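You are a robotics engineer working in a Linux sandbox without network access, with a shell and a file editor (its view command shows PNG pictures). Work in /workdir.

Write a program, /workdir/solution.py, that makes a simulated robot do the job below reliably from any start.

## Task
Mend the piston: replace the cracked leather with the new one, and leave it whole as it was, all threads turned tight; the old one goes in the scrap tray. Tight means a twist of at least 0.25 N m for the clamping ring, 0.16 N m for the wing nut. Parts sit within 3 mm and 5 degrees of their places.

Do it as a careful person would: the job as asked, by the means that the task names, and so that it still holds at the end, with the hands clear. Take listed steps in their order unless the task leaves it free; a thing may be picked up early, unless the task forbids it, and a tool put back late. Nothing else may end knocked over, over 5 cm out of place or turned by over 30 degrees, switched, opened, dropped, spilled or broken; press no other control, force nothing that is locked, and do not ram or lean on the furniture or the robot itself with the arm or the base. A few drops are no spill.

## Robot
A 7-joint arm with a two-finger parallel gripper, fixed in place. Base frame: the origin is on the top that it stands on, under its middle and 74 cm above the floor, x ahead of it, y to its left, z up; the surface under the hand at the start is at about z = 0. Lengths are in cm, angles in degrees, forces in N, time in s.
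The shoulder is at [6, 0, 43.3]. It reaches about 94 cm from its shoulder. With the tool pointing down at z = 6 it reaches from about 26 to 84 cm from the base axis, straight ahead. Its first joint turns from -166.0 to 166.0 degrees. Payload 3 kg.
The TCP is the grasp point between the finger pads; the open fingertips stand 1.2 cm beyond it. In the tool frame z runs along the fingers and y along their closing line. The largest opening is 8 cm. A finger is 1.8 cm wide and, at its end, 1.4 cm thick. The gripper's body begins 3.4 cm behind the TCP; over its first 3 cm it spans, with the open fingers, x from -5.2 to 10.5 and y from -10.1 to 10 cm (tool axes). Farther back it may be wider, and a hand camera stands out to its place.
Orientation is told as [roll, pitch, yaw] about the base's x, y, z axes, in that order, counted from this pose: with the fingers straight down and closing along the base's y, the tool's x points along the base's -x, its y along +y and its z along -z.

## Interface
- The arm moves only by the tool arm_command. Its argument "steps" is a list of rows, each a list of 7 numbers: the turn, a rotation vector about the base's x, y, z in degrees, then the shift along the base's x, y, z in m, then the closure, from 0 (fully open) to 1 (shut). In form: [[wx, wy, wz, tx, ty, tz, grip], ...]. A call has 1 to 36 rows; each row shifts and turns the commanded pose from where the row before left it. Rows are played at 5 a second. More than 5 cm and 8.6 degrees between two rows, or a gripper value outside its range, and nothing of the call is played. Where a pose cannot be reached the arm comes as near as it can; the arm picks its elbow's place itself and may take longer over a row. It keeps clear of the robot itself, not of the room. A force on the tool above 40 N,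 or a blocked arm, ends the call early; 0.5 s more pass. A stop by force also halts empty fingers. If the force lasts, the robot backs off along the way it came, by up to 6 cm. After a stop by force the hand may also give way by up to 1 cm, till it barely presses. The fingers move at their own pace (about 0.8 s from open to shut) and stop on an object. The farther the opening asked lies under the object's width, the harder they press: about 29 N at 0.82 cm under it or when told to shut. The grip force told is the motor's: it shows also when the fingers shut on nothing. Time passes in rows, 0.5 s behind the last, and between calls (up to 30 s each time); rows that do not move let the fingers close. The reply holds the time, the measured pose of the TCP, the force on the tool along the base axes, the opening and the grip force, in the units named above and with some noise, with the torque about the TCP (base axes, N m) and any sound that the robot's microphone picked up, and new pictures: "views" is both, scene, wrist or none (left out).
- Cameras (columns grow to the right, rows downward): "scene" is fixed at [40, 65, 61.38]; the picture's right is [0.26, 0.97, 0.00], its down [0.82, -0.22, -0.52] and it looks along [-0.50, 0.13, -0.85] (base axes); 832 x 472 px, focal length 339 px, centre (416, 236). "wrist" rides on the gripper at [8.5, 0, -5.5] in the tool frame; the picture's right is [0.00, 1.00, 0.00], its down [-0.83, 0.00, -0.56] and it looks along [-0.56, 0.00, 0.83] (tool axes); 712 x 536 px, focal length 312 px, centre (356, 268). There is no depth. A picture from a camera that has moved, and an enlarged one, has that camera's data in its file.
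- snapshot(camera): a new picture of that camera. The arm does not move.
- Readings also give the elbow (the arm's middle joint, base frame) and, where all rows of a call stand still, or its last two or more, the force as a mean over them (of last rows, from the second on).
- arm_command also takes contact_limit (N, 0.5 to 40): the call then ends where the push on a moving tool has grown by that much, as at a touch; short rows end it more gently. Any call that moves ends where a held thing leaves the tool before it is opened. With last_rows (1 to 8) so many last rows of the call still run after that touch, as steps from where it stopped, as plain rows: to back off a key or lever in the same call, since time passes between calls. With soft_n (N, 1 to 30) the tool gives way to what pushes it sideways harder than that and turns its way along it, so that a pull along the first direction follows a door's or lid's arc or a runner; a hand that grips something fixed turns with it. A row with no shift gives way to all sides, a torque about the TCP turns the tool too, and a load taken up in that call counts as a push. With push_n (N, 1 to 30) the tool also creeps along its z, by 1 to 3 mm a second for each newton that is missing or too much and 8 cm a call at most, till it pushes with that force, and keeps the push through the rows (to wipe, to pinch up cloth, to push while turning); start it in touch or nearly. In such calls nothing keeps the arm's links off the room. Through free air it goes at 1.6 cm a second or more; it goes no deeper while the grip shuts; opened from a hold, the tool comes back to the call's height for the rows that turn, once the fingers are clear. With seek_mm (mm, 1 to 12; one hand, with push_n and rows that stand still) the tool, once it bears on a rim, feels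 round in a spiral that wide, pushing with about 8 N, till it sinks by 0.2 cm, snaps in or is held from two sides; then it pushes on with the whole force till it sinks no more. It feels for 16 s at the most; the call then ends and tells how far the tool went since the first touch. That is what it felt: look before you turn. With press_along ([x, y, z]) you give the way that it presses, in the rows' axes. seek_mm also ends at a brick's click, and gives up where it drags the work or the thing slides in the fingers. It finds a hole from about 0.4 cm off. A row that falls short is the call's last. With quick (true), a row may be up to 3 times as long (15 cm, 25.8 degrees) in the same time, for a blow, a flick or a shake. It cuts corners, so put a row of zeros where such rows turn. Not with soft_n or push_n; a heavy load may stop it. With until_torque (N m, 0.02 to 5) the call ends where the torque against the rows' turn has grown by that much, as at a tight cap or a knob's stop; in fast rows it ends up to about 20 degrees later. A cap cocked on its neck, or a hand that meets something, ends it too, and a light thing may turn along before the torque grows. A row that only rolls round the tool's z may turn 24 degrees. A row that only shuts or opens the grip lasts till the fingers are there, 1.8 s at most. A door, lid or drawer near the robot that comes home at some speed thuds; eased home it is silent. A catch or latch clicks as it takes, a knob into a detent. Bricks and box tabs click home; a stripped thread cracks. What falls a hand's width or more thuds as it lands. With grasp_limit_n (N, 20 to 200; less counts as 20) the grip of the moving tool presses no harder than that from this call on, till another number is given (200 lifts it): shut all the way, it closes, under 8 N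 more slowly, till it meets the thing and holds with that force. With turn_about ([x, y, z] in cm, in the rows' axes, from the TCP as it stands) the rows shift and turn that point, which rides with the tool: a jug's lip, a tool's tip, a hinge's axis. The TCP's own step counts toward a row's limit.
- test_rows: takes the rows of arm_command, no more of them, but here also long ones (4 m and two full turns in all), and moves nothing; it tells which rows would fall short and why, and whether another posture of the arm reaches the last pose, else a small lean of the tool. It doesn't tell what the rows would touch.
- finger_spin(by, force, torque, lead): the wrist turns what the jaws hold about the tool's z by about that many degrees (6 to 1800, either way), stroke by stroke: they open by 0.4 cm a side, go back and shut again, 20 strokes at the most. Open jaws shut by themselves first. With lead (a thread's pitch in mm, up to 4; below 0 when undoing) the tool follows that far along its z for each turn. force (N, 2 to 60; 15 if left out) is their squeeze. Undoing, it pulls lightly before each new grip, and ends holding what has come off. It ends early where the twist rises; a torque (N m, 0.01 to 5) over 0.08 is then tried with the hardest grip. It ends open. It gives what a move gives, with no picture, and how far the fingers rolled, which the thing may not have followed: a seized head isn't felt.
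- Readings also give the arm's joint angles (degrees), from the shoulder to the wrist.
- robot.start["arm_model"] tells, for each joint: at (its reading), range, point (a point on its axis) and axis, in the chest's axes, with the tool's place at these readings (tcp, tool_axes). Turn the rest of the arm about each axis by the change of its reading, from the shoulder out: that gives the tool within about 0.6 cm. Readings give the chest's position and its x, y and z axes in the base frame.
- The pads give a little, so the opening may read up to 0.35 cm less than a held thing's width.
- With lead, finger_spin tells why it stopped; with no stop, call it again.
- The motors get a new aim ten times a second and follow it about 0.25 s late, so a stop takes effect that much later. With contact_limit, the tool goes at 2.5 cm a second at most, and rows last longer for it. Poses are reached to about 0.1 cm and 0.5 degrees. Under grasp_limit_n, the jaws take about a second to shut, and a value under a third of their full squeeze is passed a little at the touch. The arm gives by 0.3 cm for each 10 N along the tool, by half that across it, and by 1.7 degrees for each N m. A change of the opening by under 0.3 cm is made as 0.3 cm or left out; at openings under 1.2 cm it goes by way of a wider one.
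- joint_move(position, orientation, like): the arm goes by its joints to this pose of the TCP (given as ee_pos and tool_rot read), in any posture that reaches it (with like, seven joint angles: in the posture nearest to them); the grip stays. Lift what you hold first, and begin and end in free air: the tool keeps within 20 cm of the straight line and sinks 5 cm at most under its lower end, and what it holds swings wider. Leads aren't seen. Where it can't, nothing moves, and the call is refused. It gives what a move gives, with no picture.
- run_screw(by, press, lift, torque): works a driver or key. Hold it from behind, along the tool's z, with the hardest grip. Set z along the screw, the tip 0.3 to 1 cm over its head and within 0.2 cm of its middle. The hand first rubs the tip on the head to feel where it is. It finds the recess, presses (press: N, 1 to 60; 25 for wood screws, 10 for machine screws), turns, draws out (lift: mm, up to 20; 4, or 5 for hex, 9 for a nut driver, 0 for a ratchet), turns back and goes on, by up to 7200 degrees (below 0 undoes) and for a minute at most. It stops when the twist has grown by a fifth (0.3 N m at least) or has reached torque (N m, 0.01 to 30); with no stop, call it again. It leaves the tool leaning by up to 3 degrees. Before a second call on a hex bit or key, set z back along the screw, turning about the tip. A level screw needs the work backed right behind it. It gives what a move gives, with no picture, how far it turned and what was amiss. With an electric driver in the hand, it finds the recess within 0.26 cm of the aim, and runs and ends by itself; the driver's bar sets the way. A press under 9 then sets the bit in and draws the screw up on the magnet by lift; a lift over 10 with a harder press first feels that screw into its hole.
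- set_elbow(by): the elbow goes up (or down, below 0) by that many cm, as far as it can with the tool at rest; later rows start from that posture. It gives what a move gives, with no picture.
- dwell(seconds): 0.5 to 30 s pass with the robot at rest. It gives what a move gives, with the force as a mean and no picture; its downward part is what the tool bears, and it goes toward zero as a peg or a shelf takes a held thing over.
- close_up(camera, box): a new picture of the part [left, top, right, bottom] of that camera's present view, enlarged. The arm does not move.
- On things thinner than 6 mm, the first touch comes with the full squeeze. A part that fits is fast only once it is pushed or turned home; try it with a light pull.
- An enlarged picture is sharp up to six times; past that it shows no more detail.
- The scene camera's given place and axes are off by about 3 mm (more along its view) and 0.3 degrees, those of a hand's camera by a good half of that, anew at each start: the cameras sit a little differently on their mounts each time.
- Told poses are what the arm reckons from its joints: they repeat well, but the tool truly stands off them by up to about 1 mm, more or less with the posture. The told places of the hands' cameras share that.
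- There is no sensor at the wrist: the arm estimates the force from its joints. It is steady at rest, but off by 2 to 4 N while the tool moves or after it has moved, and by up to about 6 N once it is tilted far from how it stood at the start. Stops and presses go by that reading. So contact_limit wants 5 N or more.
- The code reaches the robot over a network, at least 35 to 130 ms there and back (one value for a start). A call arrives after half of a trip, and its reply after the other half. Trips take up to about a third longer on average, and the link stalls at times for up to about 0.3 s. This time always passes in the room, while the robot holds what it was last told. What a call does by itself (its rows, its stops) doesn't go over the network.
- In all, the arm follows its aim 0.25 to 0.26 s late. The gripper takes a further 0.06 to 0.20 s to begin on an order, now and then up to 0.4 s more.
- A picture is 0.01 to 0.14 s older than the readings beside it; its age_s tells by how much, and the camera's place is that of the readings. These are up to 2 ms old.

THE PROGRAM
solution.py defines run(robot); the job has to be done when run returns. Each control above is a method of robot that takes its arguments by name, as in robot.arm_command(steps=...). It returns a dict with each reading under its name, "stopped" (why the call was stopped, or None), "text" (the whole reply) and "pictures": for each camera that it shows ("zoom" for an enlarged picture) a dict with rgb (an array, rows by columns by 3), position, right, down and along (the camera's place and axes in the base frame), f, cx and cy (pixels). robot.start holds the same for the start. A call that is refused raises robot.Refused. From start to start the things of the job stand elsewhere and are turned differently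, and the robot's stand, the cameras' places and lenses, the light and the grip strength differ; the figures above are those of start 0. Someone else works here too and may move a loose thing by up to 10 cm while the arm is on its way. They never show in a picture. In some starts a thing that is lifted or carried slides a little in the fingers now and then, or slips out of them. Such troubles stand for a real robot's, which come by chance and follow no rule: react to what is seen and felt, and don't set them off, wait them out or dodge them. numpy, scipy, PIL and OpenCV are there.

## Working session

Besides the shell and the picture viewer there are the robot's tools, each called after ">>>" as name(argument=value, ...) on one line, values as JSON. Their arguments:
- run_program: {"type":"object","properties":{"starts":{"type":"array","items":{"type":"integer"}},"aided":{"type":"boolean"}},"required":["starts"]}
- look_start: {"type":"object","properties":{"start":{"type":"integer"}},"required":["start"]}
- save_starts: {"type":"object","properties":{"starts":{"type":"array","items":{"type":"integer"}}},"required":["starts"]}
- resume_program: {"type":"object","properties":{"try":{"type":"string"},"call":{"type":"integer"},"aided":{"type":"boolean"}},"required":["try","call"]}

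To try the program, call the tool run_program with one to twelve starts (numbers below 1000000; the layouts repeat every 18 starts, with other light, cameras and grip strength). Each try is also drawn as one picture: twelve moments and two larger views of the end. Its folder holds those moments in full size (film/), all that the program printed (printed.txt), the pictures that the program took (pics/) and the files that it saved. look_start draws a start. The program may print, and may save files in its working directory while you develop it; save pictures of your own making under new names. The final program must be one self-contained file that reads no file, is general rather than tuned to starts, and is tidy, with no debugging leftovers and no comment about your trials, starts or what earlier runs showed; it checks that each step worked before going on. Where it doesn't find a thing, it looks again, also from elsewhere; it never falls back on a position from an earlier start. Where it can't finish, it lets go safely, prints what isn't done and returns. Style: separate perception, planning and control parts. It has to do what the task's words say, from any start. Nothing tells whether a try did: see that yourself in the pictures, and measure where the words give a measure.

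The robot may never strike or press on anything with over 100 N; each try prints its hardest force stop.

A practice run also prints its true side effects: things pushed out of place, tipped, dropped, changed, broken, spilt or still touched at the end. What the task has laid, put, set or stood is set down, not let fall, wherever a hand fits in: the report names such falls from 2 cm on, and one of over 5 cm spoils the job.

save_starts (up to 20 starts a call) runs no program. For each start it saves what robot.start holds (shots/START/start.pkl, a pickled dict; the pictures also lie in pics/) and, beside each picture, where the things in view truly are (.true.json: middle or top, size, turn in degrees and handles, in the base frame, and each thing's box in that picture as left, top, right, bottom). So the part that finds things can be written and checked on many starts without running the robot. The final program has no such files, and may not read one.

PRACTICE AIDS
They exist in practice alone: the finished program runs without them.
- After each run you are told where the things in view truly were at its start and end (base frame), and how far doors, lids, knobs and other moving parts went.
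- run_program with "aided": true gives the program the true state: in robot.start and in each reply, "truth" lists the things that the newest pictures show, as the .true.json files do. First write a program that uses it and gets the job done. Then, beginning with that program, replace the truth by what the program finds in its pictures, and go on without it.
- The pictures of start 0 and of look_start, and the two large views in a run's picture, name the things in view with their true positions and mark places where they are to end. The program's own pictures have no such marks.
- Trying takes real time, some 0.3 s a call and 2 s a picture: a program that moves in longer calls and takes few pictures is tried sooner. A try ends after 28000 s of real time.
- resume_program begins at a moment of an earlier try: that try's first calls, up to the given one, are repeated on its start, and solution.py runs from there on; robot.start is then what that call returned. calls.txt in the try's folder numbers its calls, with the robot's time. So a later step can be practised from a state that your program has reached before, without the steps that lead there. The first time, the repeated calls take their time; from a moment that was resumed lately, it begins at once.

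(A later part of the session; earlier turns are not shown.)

View /workdir/pics/m.png

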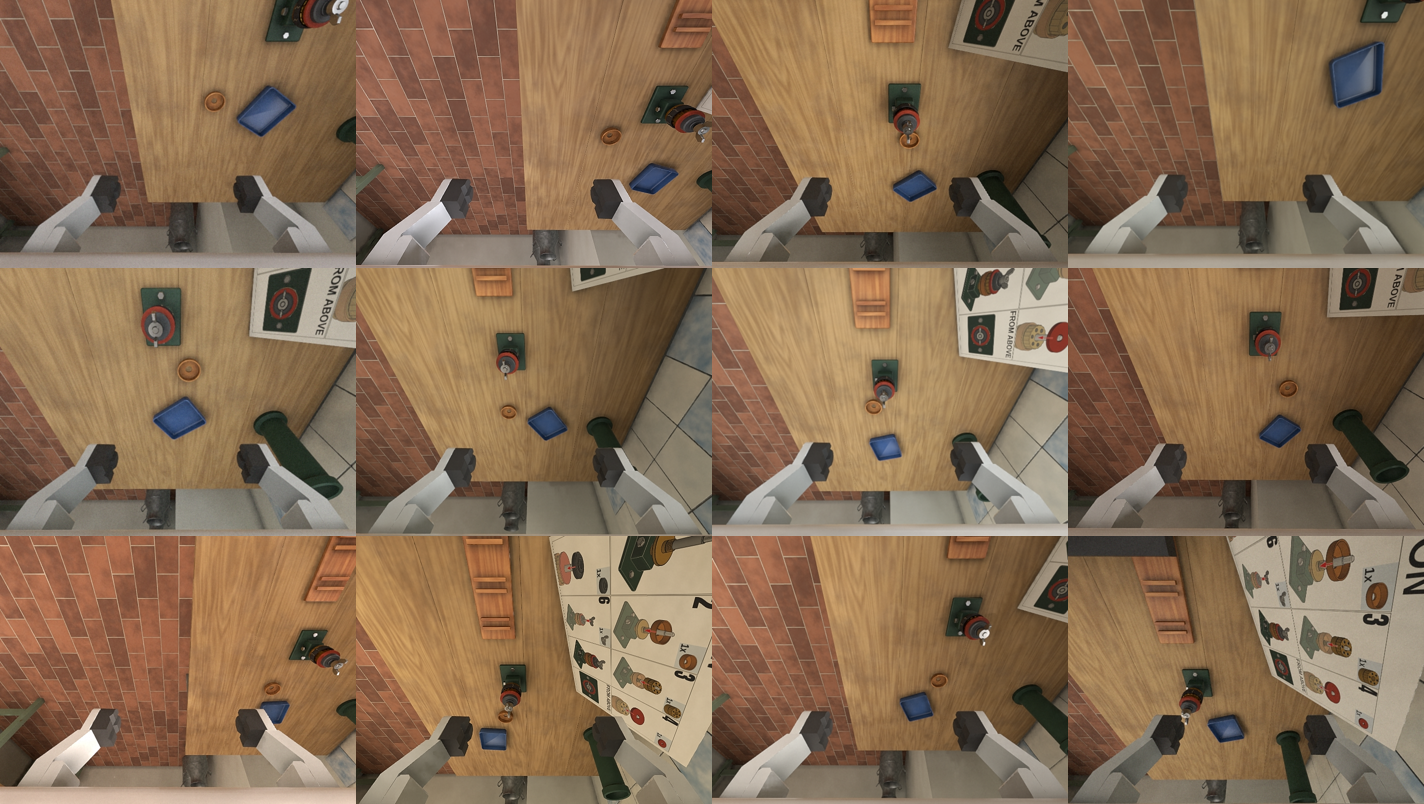

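View /workdir/pics/m2.png

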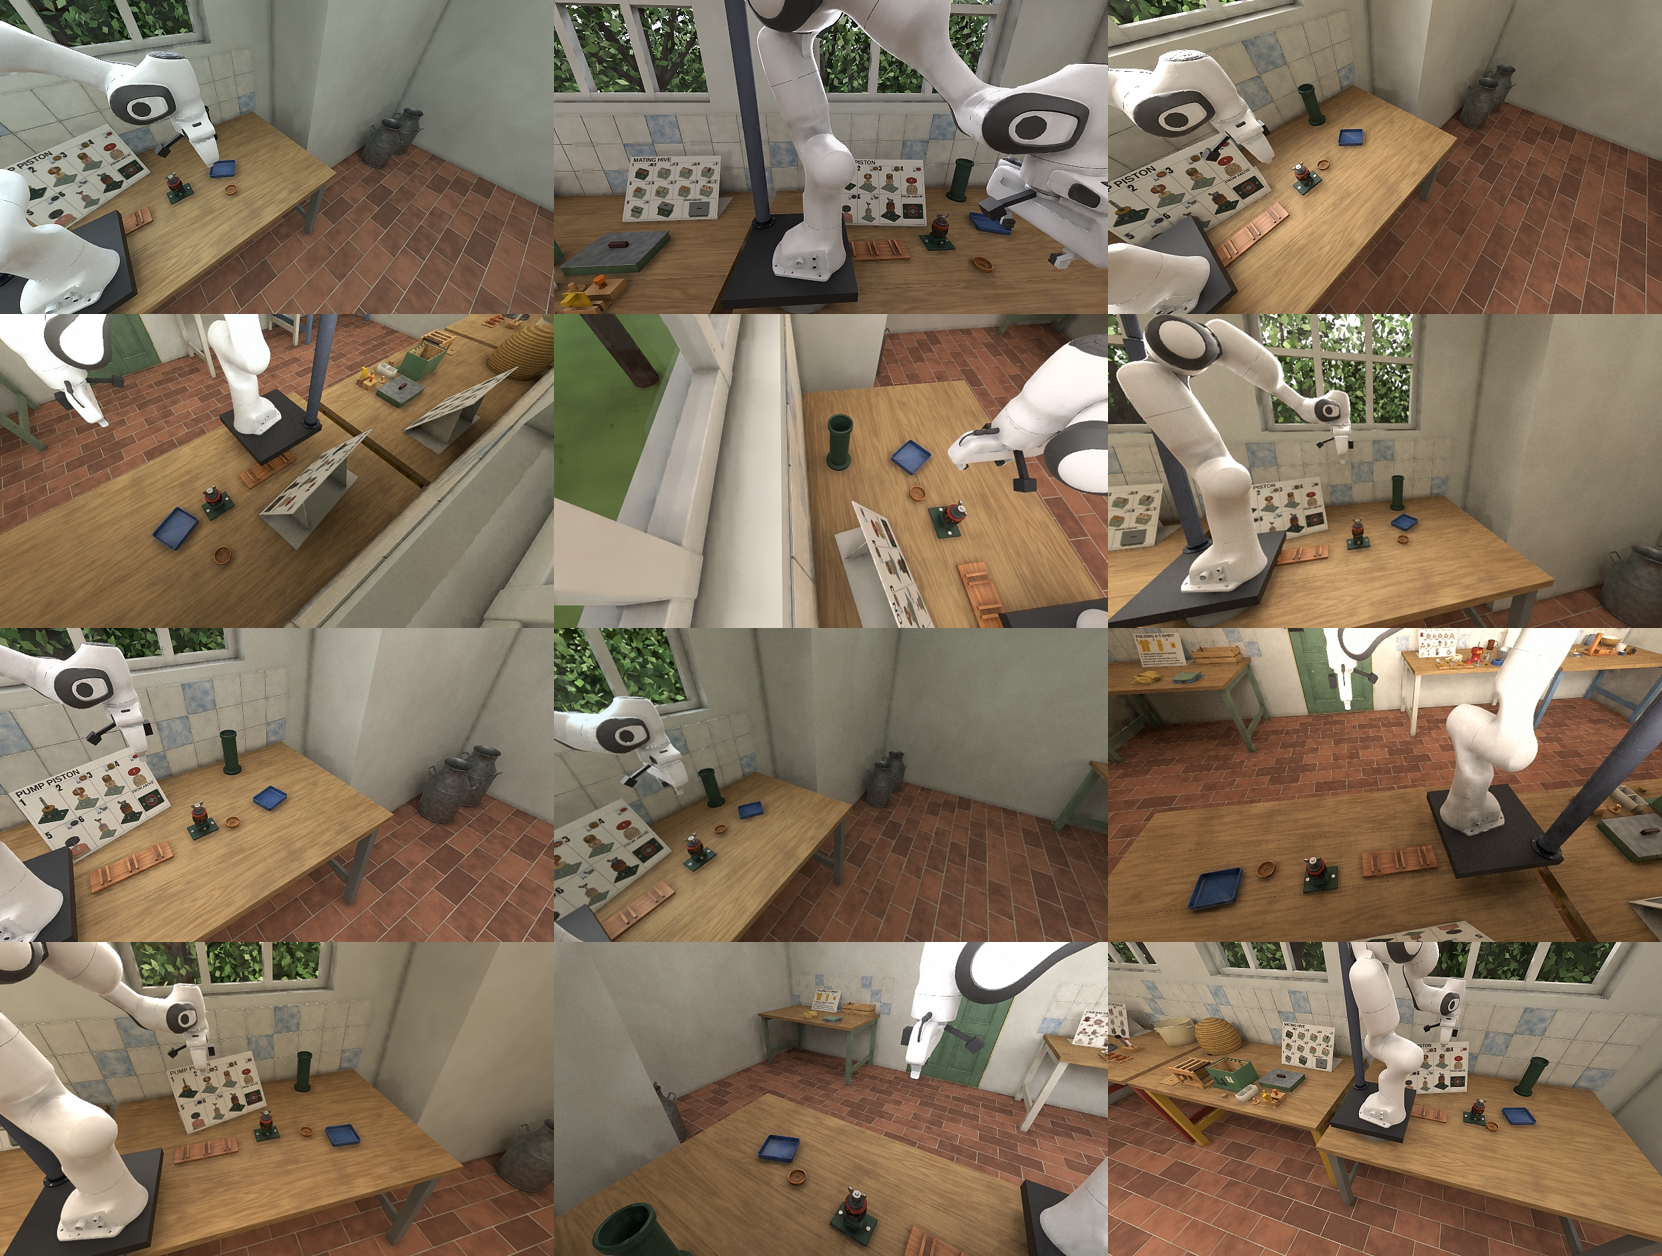

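```bash
mkdir -p /workdir/dev; cd /workdir; cat > dev/base.py <<'EOF'
import numpy as np, pickle, cv2, math
from scipy.spatial.transform import Rotation as Rot
R0=np.diag([-1.,1,-1])
def rmat(rpy): return Rot.from_euler('xyz',rpy,degrees=True).as_matrix()@R0
class Arm:
    def __init__(s,robot):
        s.r=robot; s.last=robot.start; s.sync(); s.g=0.0 if robot.start['gripper_width']>7.9 else 1.0
    def sync(s):
        s.p=np.array(s.last['ee_pos'],float); s.R=rmat(s.last['tool_rot'])
    def rows(s,p,R,g,step=4.0,ang=8.0):
        d=np.array(p,float)-s.p; w=Rot.from_matrix(R@s.R.T).as_rotvec(degrees=True)
        n=max(1,int(math.ceil(max(np.linalg.norm(d)/step,np.linalg.norm(w)/ang))))
        return [[*map(float,w/n),*map(float,d/n/100),float(g)] for _ in range(n)]
    def go(s,p=None,R=None,g=None,step=4.0,ang=8.0,hold=0,tag='',**kw):
        p=s.p if p is None else np.array(p,float); R=s.R if R is None else R
        if g is not None: s.g=g
        rows=s.rows(p,R,s.g,step,ang)+[[0,0,0,0,0,0,s.g]]*hold
        while rows:
            s.last=s.r.arm_command(steps=rows[:36],**kw); rows=rows[36:]
            if s.last['stopped']: break
        if s.last['stopped']: s.sync()
        else: s.p=p.copy(); s.R=R
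        s.show(tag)
        return s.last
    def show(s,tag=''):
        l=s.last
        print(tag,'t',l['t'],l['ee_pos'],l['tool_rot'],'F',l['contact_force'],'M',l['moment'],'w',l['gripper_width'],l['grasp_force'],'STOP' if l['stopped'] else '',l['stopped'] or '')
    def truth(s):
        return {t['name']:t for t in s.last.get('truth',[])} 
def Rz(a): return Rot.from_euler('z',a,degrees=True).as_matrix()
def tool(yaw=0,pitch=0): return Rz(yaw)@Rot.from_euler('y',pitch,degrees=True).as_matrix()@R0
CAM=np.array([8.5,0,-5.5]); ALONG=np.array([-0.5624,0,0.827])
def view(target,dist,yaw,elev):
    """tool pose whose camera looks at target from dist, heading yaw, elev degrees below horizontal"""
    R=tool(yaw,elev-55.8)
    c=np.array(target,float)-dist*(R@ALONG)
    return c-R@CAM,R
def project(pic,P):
    d=np.array(P,float)-pic['position']
    z=d@pic['along']
    return np.stack([pic['cx']+pic['f']*(d@pic['right'])/z,pic['cy']+pic['f']*(d@pic['down'])/z],-1)
EOF
cat > dev/e1.py <<'EOF'
def run(robot):
    a=Arm(robot)
    print(robot.start['truth'])
    P=np.array([52,23,0.])
    robot.close_up(camera='wrist',box=[320,30,640,270])
    robot.close_up(camera='wrist',box=[320,230,640,470])
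    a.go([40,23,32],tool(0))
    p,R=view([37.6,42,13],30,82,35); a.go(p,R)
    for b in ([130,110,370,290],[340,110,580,290],[130,250,370,430],[340,250,580,430]):
        robot.close_up(camera='wrist',box=b)
    robot.snapshot(camera='wrist')
    a.go([45,15,30],tool(45))
    for yaw,el,d in ((0,56,25),(0,85,25),(90,20,27),(90,40,25)):
        p,R=view(P+[0,0,8],d,yaw,el); a.go([*p[:2],max(p[2],22)],R);a.go(p,R,hold=2)
        r=robot.close_up(camera='wrist',box=[356-130,268-110,356+130,268+110])
        print(r['text'])
        print({k:(v if k!='rgb' else v.shape) for k,v in r['pictures']['zoom'].items()})
        a.go([*p[:2],26])
EOF
cat dev/base.py dev/e1.py > solution.py
```

```text
(no output)
```

>>> run_program(starts=[5], aided=true)

```text
start 5: the program ran to its end; ended at 24 s after 26 calls; force stops 0; side effects: none; picture: runs/002_start5/film.png
truly, at the start (base frame, cm): new leather middle [66.3, 19.7, 0.9], turned -71.0 degrees; valve rubber middle [52.0, 23.0, 9.4], turned 0.0 degrees; valve weight middle [52.0, 23.0, 10.4], turned 0.0 degrees; clamping ring middle [52.0, 23.0, 7.8], turned 0.0 degrees; wing nut middle [52.0, 23.0, 13.0], turned 0.0 degrees; cracked leather middle [52.0, 23.0, 6.9], turned 0.0 degrees; pist scrap top [86.0, 20.5, 0.4], turned 1.0 degrees; leaflet middle [37.6, 45.7, 13.3], turned -8.0 degrees; parts rest middle [25.0, 20.0, 1.1], turned 0.0 degrees
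truly, at the end (base frame, cm): new leather middle [66.3, 19.7, 0.9], turned -71.0 degrees; valve rubber middle [52.0, 23.0, 9.4], turned 0.0 degrees; valve weight middle [52.0, 23.0, 10.4], turned 0.0 degrees; clamping ring middle [52.0, 23.0, 7.8], turned 0.0 degrees; wing nut middle [52.0, 23.0, 13.0], turned 0.0 degrees; cracked leather middle [52.0, 23.0, 6.9], turned 0.0 degrees; pist scrap top [86.0, 20.5, 0.4], turned 1.0 degrees; parts rest middle [25.0, 20.0, 1.1], turned 0.0 degrees; leaflet middle [37.6, 45.7, 13.3], turned -8.0 degrees; scrap tray middle [86.0, 20.5, 1.3], turned 1.0 degrees
.93] [0.1, 0.1, 44.9] F [-1.0, -1.7, -0.4] M [0.13, 0.1, 0.02] w 8.0 0.1  
 t 8.8 [46.48, 23.02, 23.19] [-0.1, 0.1, -0.1] F [-1.1, -0.9, 0.4] M [0.02, -0.04, 0.03] w 8.0 0.0  
 t 10.0 [46.5, 23.0, 23.14] [-0.1, 0.0, 0.2] F [-0.4, -0.2, 0.2] M [-0.07, -0.04, 0.03] w 8.0 0.0  
2.44 times; it has an f, cx and cy of its own
{'position': array([38.08, 23.01, 28.64]), 'right': array([-0.0013,  1.    , -0.0028]), 'down': array([0.8274, 0.0027, 0.5617]), 'along': array([ 0.5617, -0.0016, -0.8274]), 'f': 759.2, 'cx': 356.0, 'cy': 268.0, 'age_s': 0.025, 'rgb': (536, 712, 3)}
 t 10.8 [46.43, 23.01, 25.9] [-0.1, 0.0, 0.2] F [-1.4, -0.1, 0.1] M [0.04, -0.02, 0.03] w 8.0 0.0  
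 t 12.2 [54.53, 23.1, 23.88] [-0.1, 29.2, 0.3] F [-2.4, -0.9, -0.7] M [0.04, -0.17, 0.02] w 8.0 0.0  
 t 13.3 [54.55, 23.06, 23.9] [-0.1, 29.0, 0.2] F [-2.6, -0.5, -0.8] M [0.03, -0.14, 0.03] w 8.0 0.1  
2.44 times; it has an f, cx and cy of its own
{'position': array([49.86, 23.06, 32.87]), 'right': array([-0.0018,  1.    , -0.0024]), 'down': array([0.9959, 0.0021, 0.0909]), 'along': array([ 0.0909, -0.0021, -0.9959]), 'f': 759.2, 'cx': 356.0, 'cy': 268.0, 'age_s': 0.03, 'rgb': (536, 712, 3)}
 t 14.2 [54.51, 23.01, 25.92] [-0.1, 29.0, 0.2] F [-2.5, -0.3, -1.2] M [0.07, -0.18, 0.06] w 8.0 0.0  
 t 17.6 [52.03, 7.77, 21.88] [-0.3, -36.1, 90.3] F [-1.1, 0.5, 0.5] M [-0.06, 0.0, -0.03] w 8.0 0.1  
 t 19.0 [51.98, 7.77, 17.65] [-0.1, -36.1, 90.0] F [-1.3, 0.6, 1.6] M [-0.22, -0.04, 0.04] w 8.0 0.1  
2.44 times; it has an f, cx and cy of its own
{'position': array([52.08, -2.3 , 17.11]), 'right': array([-1.    ,  0.0024, -0.0018]), 'down': array([-9.000e-04,  3.386e-01,  9.410e-01]), 'along': array([ 0.0028,  0.941 , -0.3386]), 'f': 759.2, 'cx': 356.0, 'cy': 268.0, 'age_s': 0.028, 'rgb': (536, 712, 3)}
 t 20.2 [51.98, 7.78, 25.9] [-0.1, -36.0, 90.0] F [-0.9, 1.7, 1.5] M [-0.22, -0.05, 0.03] w 8.0 0.1  
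 t 21.4 [51.97, 13.56, 21.88] [-0.2, -15.7, 90.0] F [-1.1, 0.2, 0.7] M [-0.05, 0.01, 0.06] w 8.0 0.0  
 t 22.6 [51.97, 13.54, 21.02] [-0.2, -15.8, 90.0] F [-0.6, 0.4, -0.4] M [-0.02, 0.03, 0.04] w 8.0 0.0  
2.44 times; it has an f, cx and cy of its own
{'position': array([52.04,  3.89, 24.01]), 'right': array([-1.    ,  0.003 , -0.0043]), 'down': array([-0.0013,  0.6429,  0.7659]), 'along': array([ 0.0051,  0.7659, -0.6429]), 'f': 759.2, 'cx': 356.0, 'cy': 268.0, 'age_s': 0.034, 'rgb': (536, 712, 3)}
 t 23.6 [52.0, 13.61, 25.99] [-0.3, -15.8, 90.0] F [-1.4, -0.2, -0.2] M [-0.01, 0.03, -0.03] w 8.0 0.1
```

```bash
cd /workdir; ls -R runs/002_start5; cat runs/002_start5/calls.txt | cut -c1-200; cat > dev/mont.py <<'EOF'
import sys
from PIL import Image
out=sys.argv[1]; cols=int(sys.argv[2]); sc=float(sys.argv[3]); fs=sys.argv[4:]
ims=[Image.open(f).convert('RGB') for f in fs]
w=int(max(i.width for i in ims)*sc); h=int(max(i.height for i in ims)*sc)
rows=(len(ims)+cols-1)//cols
M=Image.new('RGB',(w*cols,h*rows))
for k,i in enumerate(ims): M.paste(i.resize((int(i.width*sc),int(i.height*sc)),Image.LANCZOS),((k%cols)*w,(k//cols)*h))
M.save(out)
EOF
```

```text
runs/002_start5:
calls.txt
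film
film.png
pics
printed.txt
solution.py

runs/002_start5/film:
00_0s.png
01_0s.png
02_5s.png
03_5s.png
04_11s.png
05_11s.png
06_18s.png
07_18s.png
08_23s.png
09_23s.png
10_24s.png
11_24s.png

runs/002_start5/pics:
000_scene.json
000_scene.png
000_wrist.json
000_wrist.png
001_zoom.json
001_zoom.png
002_zoom.json
002_zoom.png
005_zoom.json
005_zoom.png
006_zoom.json
006_zoom.png
007_zoom.json
007_zoom.png
009_zoom.json
009_zoom.png
010_wrist.json
010_wrist.png
014_zoom.json
014_zoom.png
019_zoom.json
019_zoom.png
024_zoom.json
024_zoom.png
028_zoom.json
028_zoom.png
1 0.1 s close_up
2 0.1 s close_up
3 2.1 s arm_command
4 4.8 s arm_command
5 4.9 s close_up
6 5.0 s close_up
7 5.1 s close_up
8 5.2 s close_up
9 5.2 s snapshot
10 7.0 s arm_command
11 8.8 s arm_command
12 10.0 s arm_command
13 10.0 s close_up
14 10.8 s arm_command
15 12.2 s arm_command
16 13.3 s arm_command
17 13.4 s close_up
18 14.2 s arm_command
19 17.6 s arm_command
20 19.0 s arm_command
21 19.0 s close_up
22 20.2 s arm_command
23 21.4 s arm_command
24 22.6 s arm_command
25 22.6 s close_up
26 23.6 s arm_command
```

```bash
cd /workdir/runs/002_start5/pics; python3 ../../../dev/mont.py /workdir/pics/m.png 2 1 005_zoom.png 006_zoom.png 007_zoom.png 009_zoom.png; python3 ../../../dev/mont.py /workdir/pics/m2.png 2 1 014_zoom.png 019_zoom.png 024_zoom.png 028_zoom.png
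```

```text
(no output)
```

View /workdir/pics/m.png

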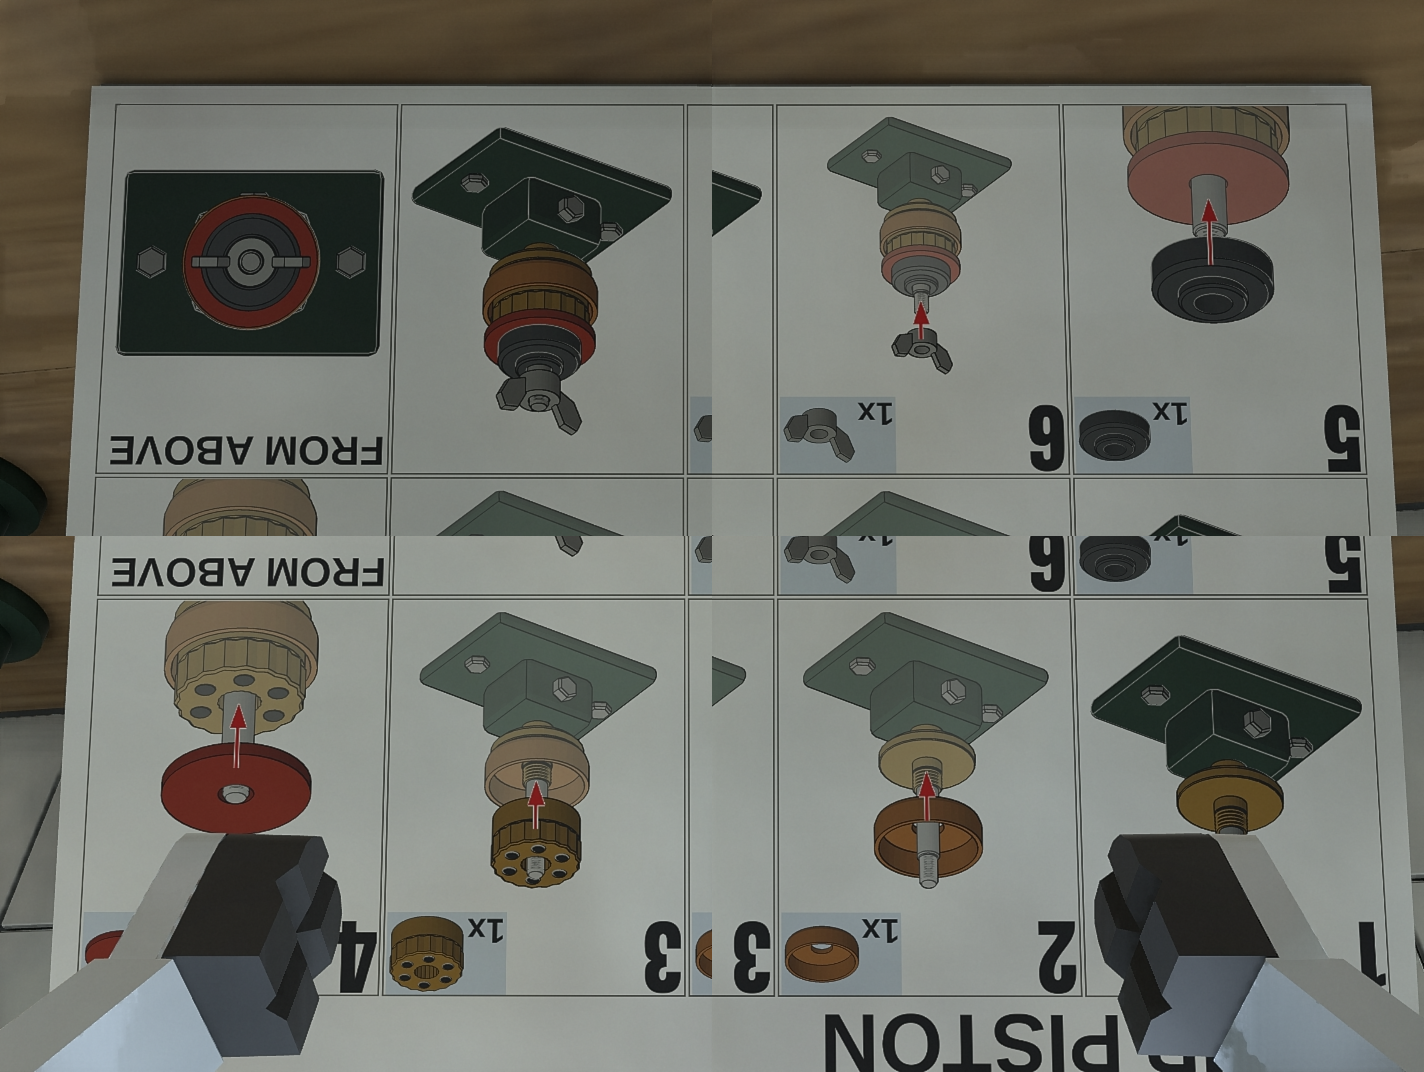

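View /workdir/pics/m2.png

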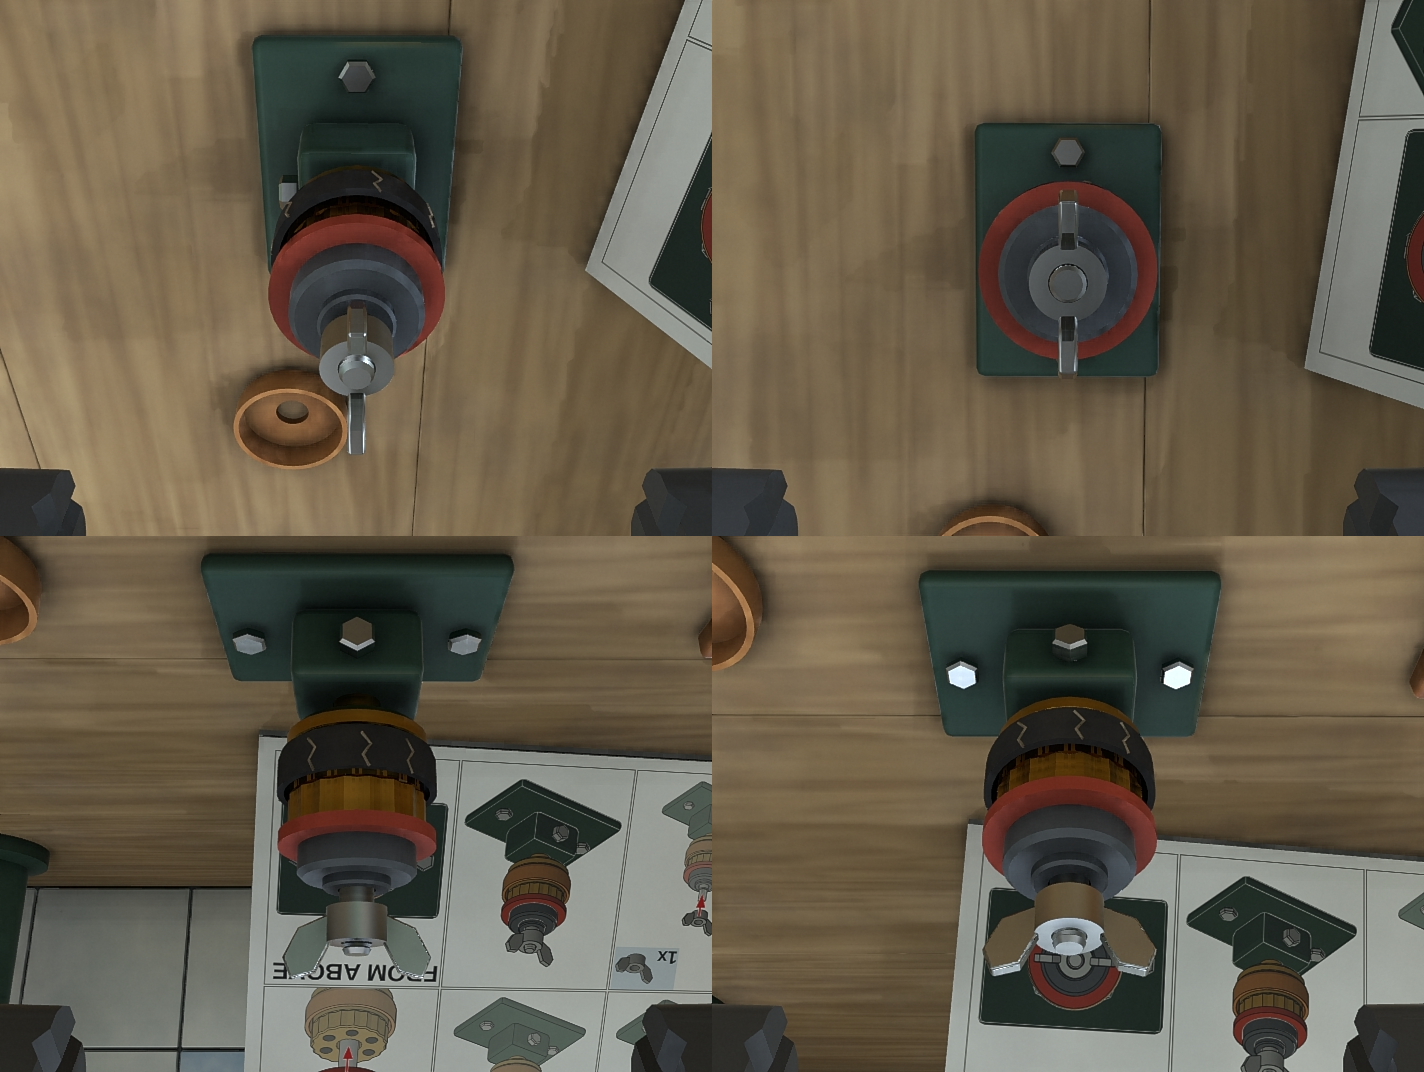

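```bash
cd /workdir; cat > dev/ov.py <<'EOF'
import json,numpy as np,cv2,sys
def load(f):
    d=json.load(open(f.replace('.png','.json')))
    p={k:(np.array(v,float) if isinstance(v,list) else v) for k,v in d.items()}
    p['rgb']=cv2.imread(f)[:,:,::-1].copy(); return p
def project(pic,P):
    d=np.array(P,float)-pic['position']; z=d@pic['along']
    return np.stack([pic['cx']+pic['f']*(d@pic['right'])/z,pic['cy']+pic['f']*(d@pic['down'])/z],-1)
def ray(pic,u,v):
    d=pic['along']+(u-pic['cx'])/pic['f']*pic['right']+(v-pic['cy'])/pic['f']*pic['down']; return d/np.linalg.norm(d)
def onplane(pic,u,v,n,p0):
    d=ray(pic,u,v); n=np.array(n,float); return pic['position']+d*((np.array(p0)-pic['position'])@n)/(d@n)
def rectify(pic,o,ex,ey,xr,yr,s=60):
    X,Y=np.meshgrid(np.arange(xr[0],xr[1],1/s),np.arange(yr[1],yr[0],-1/s))
    P=np.array(o,float)+X[...,None]*np.array(ex,float)+Y[...,None]*np.array(ey,float)
    uv=project(pic,P).astype(np.float32)-0.5
    im=cv2.remap(pic['rgb'],uv[...,0],uv[...,1],cv2.INTER_CUBIC)
    im=(255*(im/255.)**0.7).astype(np.uint8)
    for x in range(int(np.ceil(xr[0])),int(xr[1])+1):
        u=int(round((x-xr[0])*s)); im[::4,min(u,im.shape[1]-1)]=(0,255,0); cv2.putText(im,str(x),(u+2,12),0,.4,(255,255,0))
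    for y in range(int(np.ceil(yr[0])),int(yr[1])+1):
        v=int(round((yr[1]-y)*s)); im[min(v,im.shape[0]-1),::4]=(0,255,0); cv2.putText(im,str(y),(2,v-2),0,.4,(255,255,0))
    return im
def save(f,im): cv2.imwrite(f,im[:,:,::-1])
EOF
cat > dev/e2.py <<'EOF'
def zoom(robot,a,P,r):
    R=rmat(a.last['tool_rot']); c=np.array(a.last['ee_pos'])+R@CAM
    pic=dict(position=c,along=R@ALONG,right=R@np.array([0,1.,0]),down=R@np.array([-0.827,0,-0.5624]),f=311.6,cx=356,cy=268)
    u,v=project(pic,P); h=r*311.6/((np.array(P)-c)@pic['along'])
    b=[int(max(0,u-h*1.33)),int(max(0,v-h)),int(min(712,u+h*1.33)),int(min(536,v+h))]
    return robot.close_up(camera='wrist',box=b)['pictures']['zoom']
def run(robot):
    a=Arm(robot)
    P=np.array([52,23,0.])
    a.go([40,23,32],tool(0))
    a.go([48,5,25],tool(90))
    p,R=view(P+[0,0,9.5],20,90,3); print(p); a.go([*p[:2],25],R); a.go(p,R,hold=2)
    zoom(robot,a,P+[0,0,10],5)
    a.go([*p[:2],25])
    a.go(P+[0,0,20],tool(0),g=0.5,hold=3)
    zoom(robot,a,P+[0,0,20],4)
    a.go(P+[0,0,13.3],hold=2,contact_limit=8)
    zoom(robot,a,P+[0,0,13],4)
    a.go(g=1,hold=5,grasp_limit_n=40)
    zoom(robot,a,P+[0,0,13],4)
    r=robot.finger_spin(by=-360,force=30,torque=0.6,lead=-1.5); print(r['text']); a.last=r; a.sync()
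    zoom(robot,a,P+[0,0,13],4)
    print(r.get('truth'))
    print(robot.snapshot(camera='wrist')['truth'])
EOF
cat dev/base.py dev/e2.py > solution.py
```

```text
(no output)
```

>>> run_program(starts=[5], aided=true)

```text
start 5: the program ran to its end; ended at 49 s after 15 calls; force stops 0; side effects: none; picture: runs/003_start5/film.png
truly, at the start (base frame, cm): new leather middle [66.3, 19.7, 0.9], turned -71.0 degrees; valve rubber middle [52.0, 23.0, 9.4], turned 0.0 degrees; valve weight middle [52.0, 23.0, 10.4], turned 0.0 degrees; clamping ring middle [52.0, 23.0, 7.8], turned 0.0 degrees; wing nut middle [52.0, 23.0, 13.0], turned 0.0 degrees; cracked leather middle [52.0, 23.0, 6.9], turned 0.0 degrees; pist scrap top [86.0, 20.5, 0.4], turned 1.0 degrees; leaflet middle [37.6, 45.7, 13.3], turned -8.0 degrees; parts rest middle [25.0, 20.0, 1.1], turned 0.0 degrees
truly, at the end (base frame, cm): new leather middle [66.3, 19.7, 0.9], turned -71.0 degrees; valve rubber middle [52.0, 23.0, 9.4], turned 0.0 degrees; valve weight middle [52.0, 23.0, 10.4], turned 0.0 degrees; clamping ring middle [52.0, 23.0, 7.8], turned 0.0 degrees; wing nut middle [52.0, 23.0, 13.1], turned -36.0 degrees; cracked leather middle [52.0, 23.0, 6.9], turned 0.0 degrees; pist scrap top [86.0, 20.5, 0.4], turned 1.0 degrees; leaflet middle [37.6, 45.7, 13.3], turned -8.0 degrees; parts rest middle [25.0, 20.0, 1.1], turned 0.0 degrees; scrap tray middle [86.0, 20.5, 1.3], turned 1.0 degrees; pump barrel middle [82.0, 56.0, 11.0], turned 0.0 degrees
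e weight', 'centre': [52.0, 23.0, 10.4], 'size': [4.2, 4.0, 1.5], 'yaw': 0.0, 'tilt': 0, 'foot_top_z': [9.7, 11.2]}, {'name': 'clamping ring', 'centre': [52.0, 23.0, 7.8], 'size': [5.0, 5.0, 2.8], 'yaw': 0.0, 'tilt': 0, 'foot_top_z': [6.4, 9.2]}, {'name': 'wing nut', 'centre': [52.0, 23.0, 13.1], 'size': [5.0, 2.0, 2.4], 'yaw': -36.0, 'tilt': 0, 'foot_top_z': [11.9, 14.3]}, {'name': 'cracked leather', 'centre': [52.0, 23.0, 6.9], 'size': [5.8, 5.7, 1.7], 'yaw': 0.0, 'tilt': 0, 'foot_top_z': [6.0, 7.7]}, {'name': 'pist scrap', 'top': [86.0, 20.5, 0.4], 'size': [12.4, 10.4], 'yaw': 1.0}, {'name': 'leaflet', 'centre': [37.6, 45.7, 13.3], 'size': [42.0, 19.3, 26.5], 'yaw': -8.0, 'tilt': 0, 'foot_top_z': [0.0, 26.5]}, {'name': 'parts rest', 'centre': [25.0, 20.0, 1.1], 'size': [26.0, 9.0, 2.2], 'yaw': 0.0, 'tilt': 0, 'foot_top_z': [0.0, 2.2]}, {'name': 'scrap tray', 'centre': [86.0, 20.5, 1.3], 'size': [13.0, 11.0, 2.5], 'yaw': 1.0, 'tilt': 0, 'foot_top_z': [0.0, 2.5]}, {'name': 'pump barrel', 'centre': [82.0, 56.0, 11.0], 'size': [10.0, 10.0, 22.0], 'yaw': 0.0, 'tilt': 0, 'foot_top_z': [0.0, 22.0]}]
[{'name': 'new leather', 'centre': [66.3, 19.7, 0.9], 'size': [5.8, 5.7, 1.7], 'yaw': -71.0, 'tilt': 0, 'foot_top_z': [0.0, 1.7]}, {'name': 'valve rubber', 'centre': [52.0, 23.0, 9.4], 'size': [5.6, 5.3, 0.5], 'yaw': 0.0, 'tilt': 0, 'foot_top_z': [9.2, 9.7]}, {'name': 'valve weight', 'centre': [52.0, 23.0, 10.4], 'size': [4.2, 4.0, 1.5], 'yaw': 0.0, 'tilt': 0, 'foot_top_z': [9.7, 11.2]}, {'name': 'clamping ring', 'centre': [52.0, 23.0, 7.8], 'size': [5.0, 5.0, 2.8], 'yaw': 0.0, 'tilt': 0, 'foot_top_z': [6.4, 9.2]}, {'name': 'wing nut', 'centre': [52.0, 23.0, 13.1], 'size': [5.0, 2.0, 2.4], 'yaw': -36.0, 'tilt': 0, 'foot_top_z': [11.9, 14.3]}, {'name': 'cracked leather', 'centre':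 [52.0, 23.0, 6.9], 'size': [5.8, 5.7, 1.7], 'yaw': 0.0, 'tilt': 0, 'foot_top_z': [6.0, 7.7]}, {'name': 'pist scrap', 'top': [86.0, 20.5, 0.4], 'size': [12.4, 10.4], 'yaw': 1.0}, {'name': 'leaflet', 'centre': [37.6, 45.7, 13.3], 'size': [42.0, 19.3, 26.5], 'yaw': -8.0, 'tilt': 0, 'foot_top_z': [0.0, 26.5]}, {'name': 'parts rest', 'centre': [25.0, 20.0, 1.1], 'size': [26.0, 9.0, 2.2], 'yaw': 0.0, 'tilt': 0, 'foot_top_z': [0.0, 2.2]}, {'name': 'scrap tray', 'centre': [86.0, 20.5, 1.3], 'size': [13.0, 11.0, 2.5], 'yaw': 1.0, 'tilt': 0, 'foot_top_z': [0.0, 2.5]}, {'name': 'pump barrel', 'centre': [82.0, 56.0, 11.0], 'size': [10.0, 10.0, 22.0], 'yaw': 0.0, 'tilt': 0, 'foot_top_z': [0.0, 22.0]}]
```

```bash
cd /workdir/runs/003_start5; grep -v "^\[{" printed.txt | cut -c1-300; ls pics; cd pics; python3 - <<'EOF'
import sys,glob; sys.path.insert(0,'/workdir/dev')
from ov import *
fs=sorted(glob.glob('*zoom.png'))
p=load(fs[0]); print(p['position'],p['f'])
save('/workdir/pics/m2.png',rectify(p,[52,23,0],[1,0,0],[0,0,1],(-4,4),(4.5,15),s=90))
import os; os.system('python3 /workdir/dev/mont.py /workdir/pics/m.png 2 1 '+' '.join(fs[1:]))
EOF
```

```text
 t 1.9 [39.94, 22.96, 31.96] [0.0, 0.0, 0.0] F [-1.2, -0.1, 0.5] M [-0.01, 0.02, 0.04] w 8.0 0.0  
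 t 4.9 [47.98, 5.04, 25.06] [0.3, -0.1, 90.2] F [-1.0, 0.4, -0.1] M [-0.16, 0.06, 0.0] w 8.0 0.1  
[52.         12.54487134 13.98591001]
 t 6.8 [52.05, 12.59, 25.0] [-0.2, -52.8, 90.2] F [-1.4, 1.1, 1.4] M [-0.13, 0.06, -0.02] w 8.0 0.1  
 t 8.4 [52.0, 12.6, 14.01] [0.1, -52.9, 90.0] F [-2.0, 2.3, -0.1] M [-0.15, -0.08, 0.04] w 8.0 0.0  
 t 9.7 [52.0, 12.61, 24.99] [0.2, -52.7, 89.9] F [-1.7, 1.8, 1.0] M [-0.14, -0.06, -0.13] w 8.0 0.0  
 t 13.4 [51.98, 22.96, 20.08] [-0.2, -0.2, 0.1] F [-1.2, -0.7, 0.9] M [0.09, -0.08, 0.02] w 4.0 0.0  
 t 17.2 [52.02, 22.96, 13.33] [0.2, 0.0, 0.1] F [-0.8, -0.2, 0.7] M [0.05, 0.01, 0.01] w 4.0 0.1  
 t 19.4 [52.02, 23.0, 13.34] [0.2, 0.0, 0.1] F [-0.9, 2.1, 0.3] M [0.03, 0.0, -0.03] w 1.94 35.3  
t: 49.0
ee_pos: [52.03, 23.01, 13.42]
tool_rot: [0.1, 0.1, -179.7]
contact_force: [-0.1, -1.0, -0.6]
mean force: [-0.13, -1.12, -0.66]
moment: [0.06, 0.06, 0.09]
gripper_width: 5.15
grasp_force: 0.0
joint angles: [7.3, 29.1, 16.4, 131.9, -22.3, 21.4, -137.8]
elbow: [27.79, 5.11, 67.09]
chest position: [-0.0, 0.01, 43.32]
chest axes: [[1.0, 0.0, 0.0], [0.0, 1.0, 0.0], [0.0, 0.0, 1.0]]
fingers rolled: -360.0
strokes: 3
000_scene.json
000_scene.png
000_wrist.json
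000_wrist.png
006_zoom.json
006_zoom.png
010_zoom.json
010_zoom.png
012_zoom.json
012_zoom.png
015_zoom.json
015_zoom.png
018_zoom.json
018_zoom.png
019_wrist.json
019_wrist.png
[52.1   3.11 10.57] 1063.8
```

View /workdir/pics/m.png

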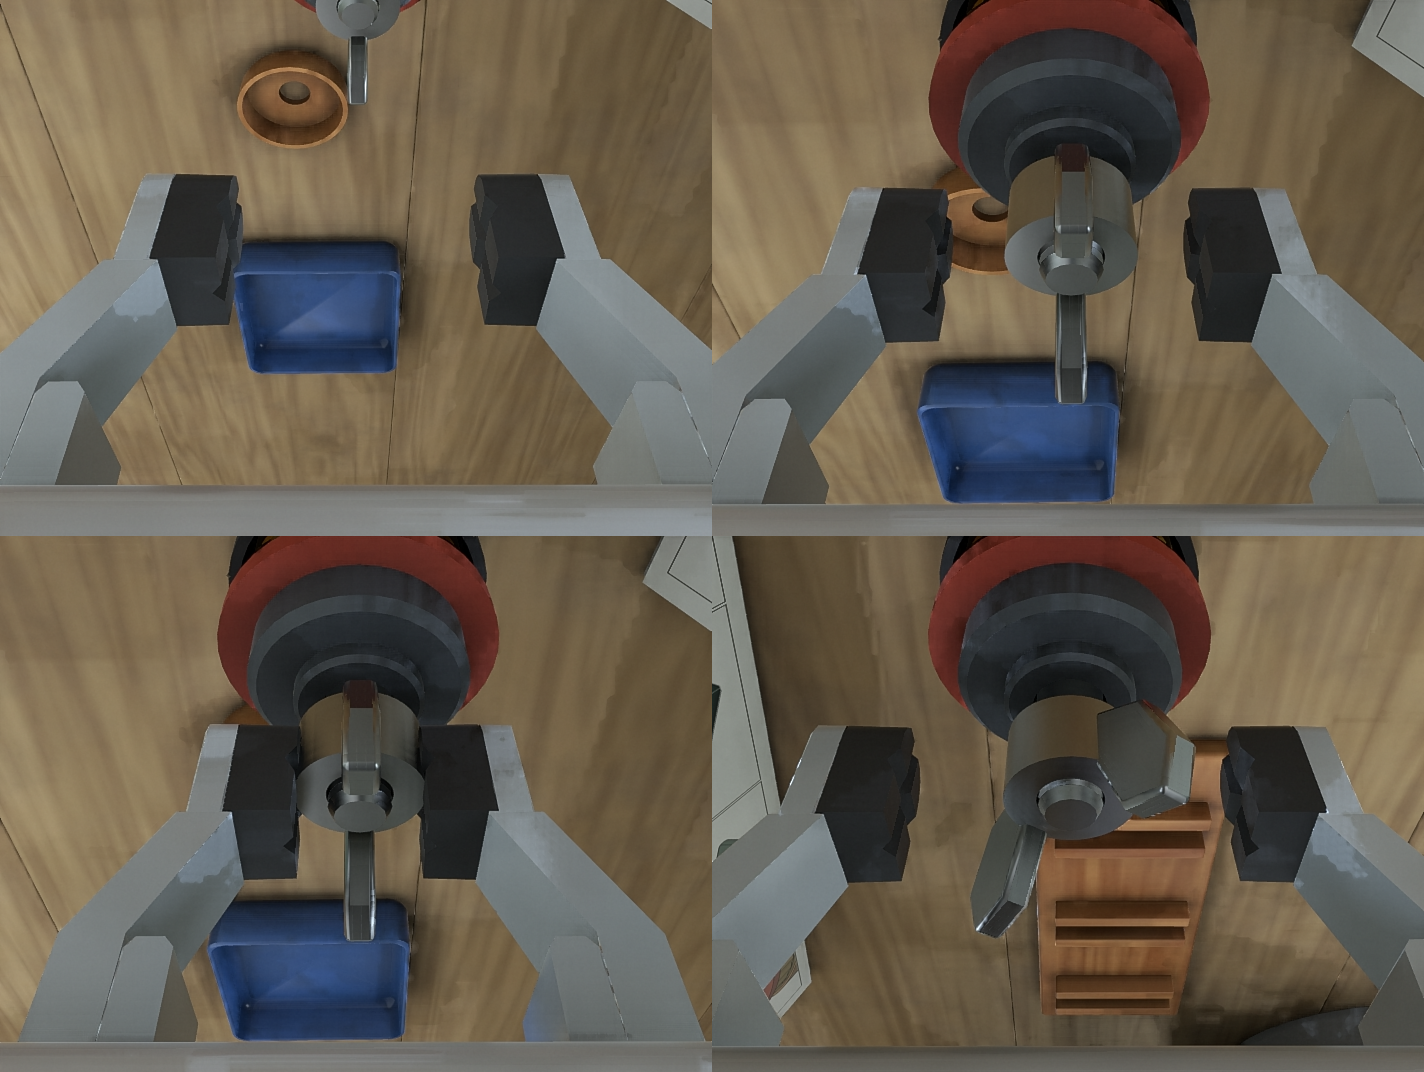

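View /workdir/pics/m2.png

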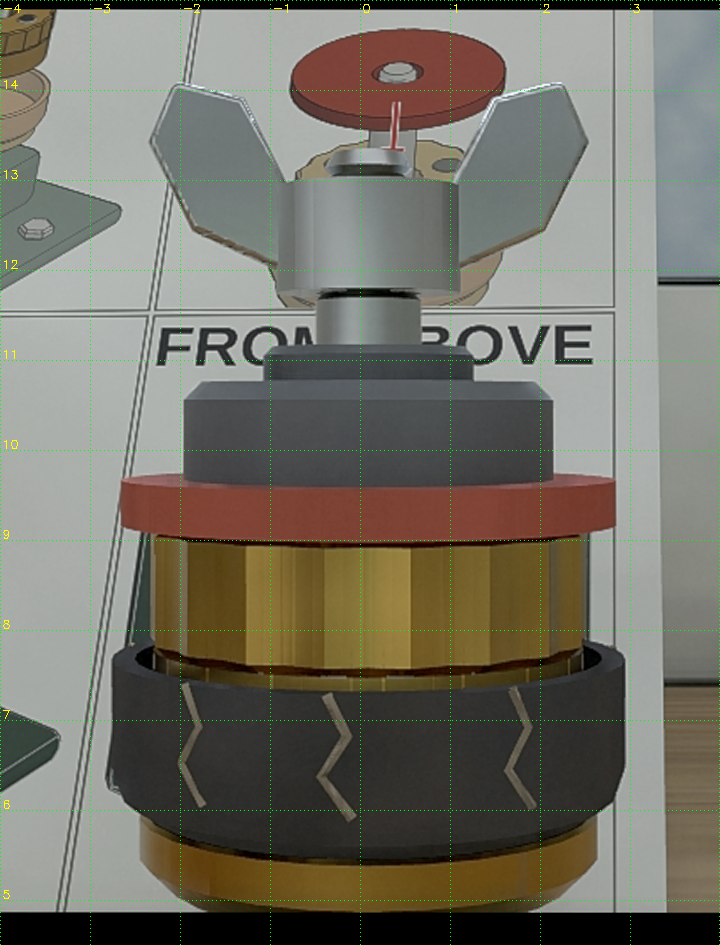

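```bash
cd /workdir; cat >> dev/base.py <<'EOF'
import builtins
_log=open('log.txt','w')
def print(*a,**k):
    builtins.print(*a,**k,file=_log); _log.flush()
def zoom(robot,a,P,r):
    R=rmat(a.last['tool_rot']); c=np.array(a.last['ee_pos'])+R@CAM
    pic=dict(position=c,along=R@ALONG,right=R@np.array([0,1.,0]),down=R@np.array([-0.827,0,-0.5624]),f=311.6,cx=356,cy=268)
    u,v=project(pic,P); h=r*311.6/((np.array(P)-c)@pic['along'])
    b=[int(max(0,u-h*1.33)),int(max(0,v-h)),int(min(712,u+h*1.33)),int(min(536,v+h))]
    return robot.close_up(camera='wrist',box=b)['pictures']['zoom']
def tr(a,*names):
    T=a.truth()
    for n in names:
        if n in T: print('     ',n,T[n]['centre'],'yaw',T[n]['yaw'],'tilt',T[n]['tilt'])
def turn(a,deg,dz=0,rate=20,hold=0,tag='turn',**kw):
    n=max(1,int(math.ceil(abs(deg)/rate)))
    rows=[[0,0,deg/n,0,0,dz/n/100,a.g]]*n+[[0,0,0,0,0,0,a.g]]*hold
    a.last=a.r.arm_command(steps=rows,**kw)
    if a.last['stopped']: a.sync()
    else: a.p=a.p+[0,0,dz]; a.R=Rz(deg)@a.R
    a.show(tag)
    return a.last
EOF
cat > dev/e3.py <<'EOF'
def run(robot):
    a=Arm(robot)
    P=np.array([52,23,0.])
    a.go([40,23,32],tool(0))
    a.go(P+[0,0,20],tool(0),g=0.2)
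    a.go(P+[0,0,13.2],hold=2)
    for k in range(24):
        a.go(g=1,hold=2,grasp_limit_n=50,tag='grip')
        if k==0:
            for i in range(6): turn(a,3,hold=2)
            turn(a,162,0.075,hold=2)
        else: turn(a,180,0.075,hold=2)
        tr(a,'wing nut')
        f0=a.last['contact_force'][2]
        a.go(a.p+[0,0,0.25],hold=3,tag='pull')
        f1=a.last['contact_force'][2]
        if k%4==0: print(a.last['text'])
        if f1-f0>-2.5:
            print('free',k); break
        a.go(a.p-[0,0,0.25],tag='back')
        a.go(g=0.15,tag='open')
        turn(a,-180,tag='return')
    zoom(robot,a,a.p,3)
    a.go(a.p+[0,0,3],contact_limit=8,hold=2)
    tr(a,'wing nut')
    zoom(robot,a,a.p-[0,0,2],4)
EOF
cat dev/base.py dev/e3.py > solution.py
```

```text
(no output)
```

>>> run_program(starts=[5], aided=true)

```text
start 5: the program ran to its end; ended at 137 s after 81 calls; force stops 0; side effects: pist nut is still touched; picture: runs/004_start5/film.png
truly, at the start (base frame, cm): new leather middle [66.3, 19.7, 0.9], turned -71.0 degrees; valve rubber middle [52.0, 23.0, 9.4], turned 0.0 degrees; valve weight middle [52.0, 23.0, 10.4], turned 0.0 degrees; clamping ring middle [52.0, 23.0, 7.8], turned 0.0 degrees; wing nut middle [52.0, 23.0, 13.0], turned 0.0 degrees; cracked leather middle [52.0, 23.0, 6.9], turned 0.0 degrees; pist scrap top [86.0, 20.5, 0.4], turned 1.0 degrees; leaflet middle [37.6, 45.7, 13.3], turned -8.0 degrees; parts rest middle [25.0, 20.0, 1.1], turned 0.0 degrees
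truly, at the end (base frame, cm): new leather middle [66.3, 19.7, 0.9], turned -71.0 degrees; valve rubber middle [52.0, 23.0, 9.4], turned 0.0 degrees; valve weight middle [52.0, 23.0, 10.4], turned 0.0 degrees; clamping ring middle [52.0, 23.0, 7.8], turned 0.0 degrees; wing nut middle [51.9, 23.0, 17.2], turned 1.0 degrees; cracked leather middle [52.0, 23.0, 6.9], turned 0.0 degrees; pist scrap top [86.0, 20.5, 0.4], turned 1.0 degrees; leaflet middle [37.6, 45.7, 13.3], turned -8.0 degrees; parts rest middle [25.0, 20.0, 1.1], turned 0.0 degrees; scrap tray middle [86.0, 20.5, 1.3], turned 1.0 degrees
```

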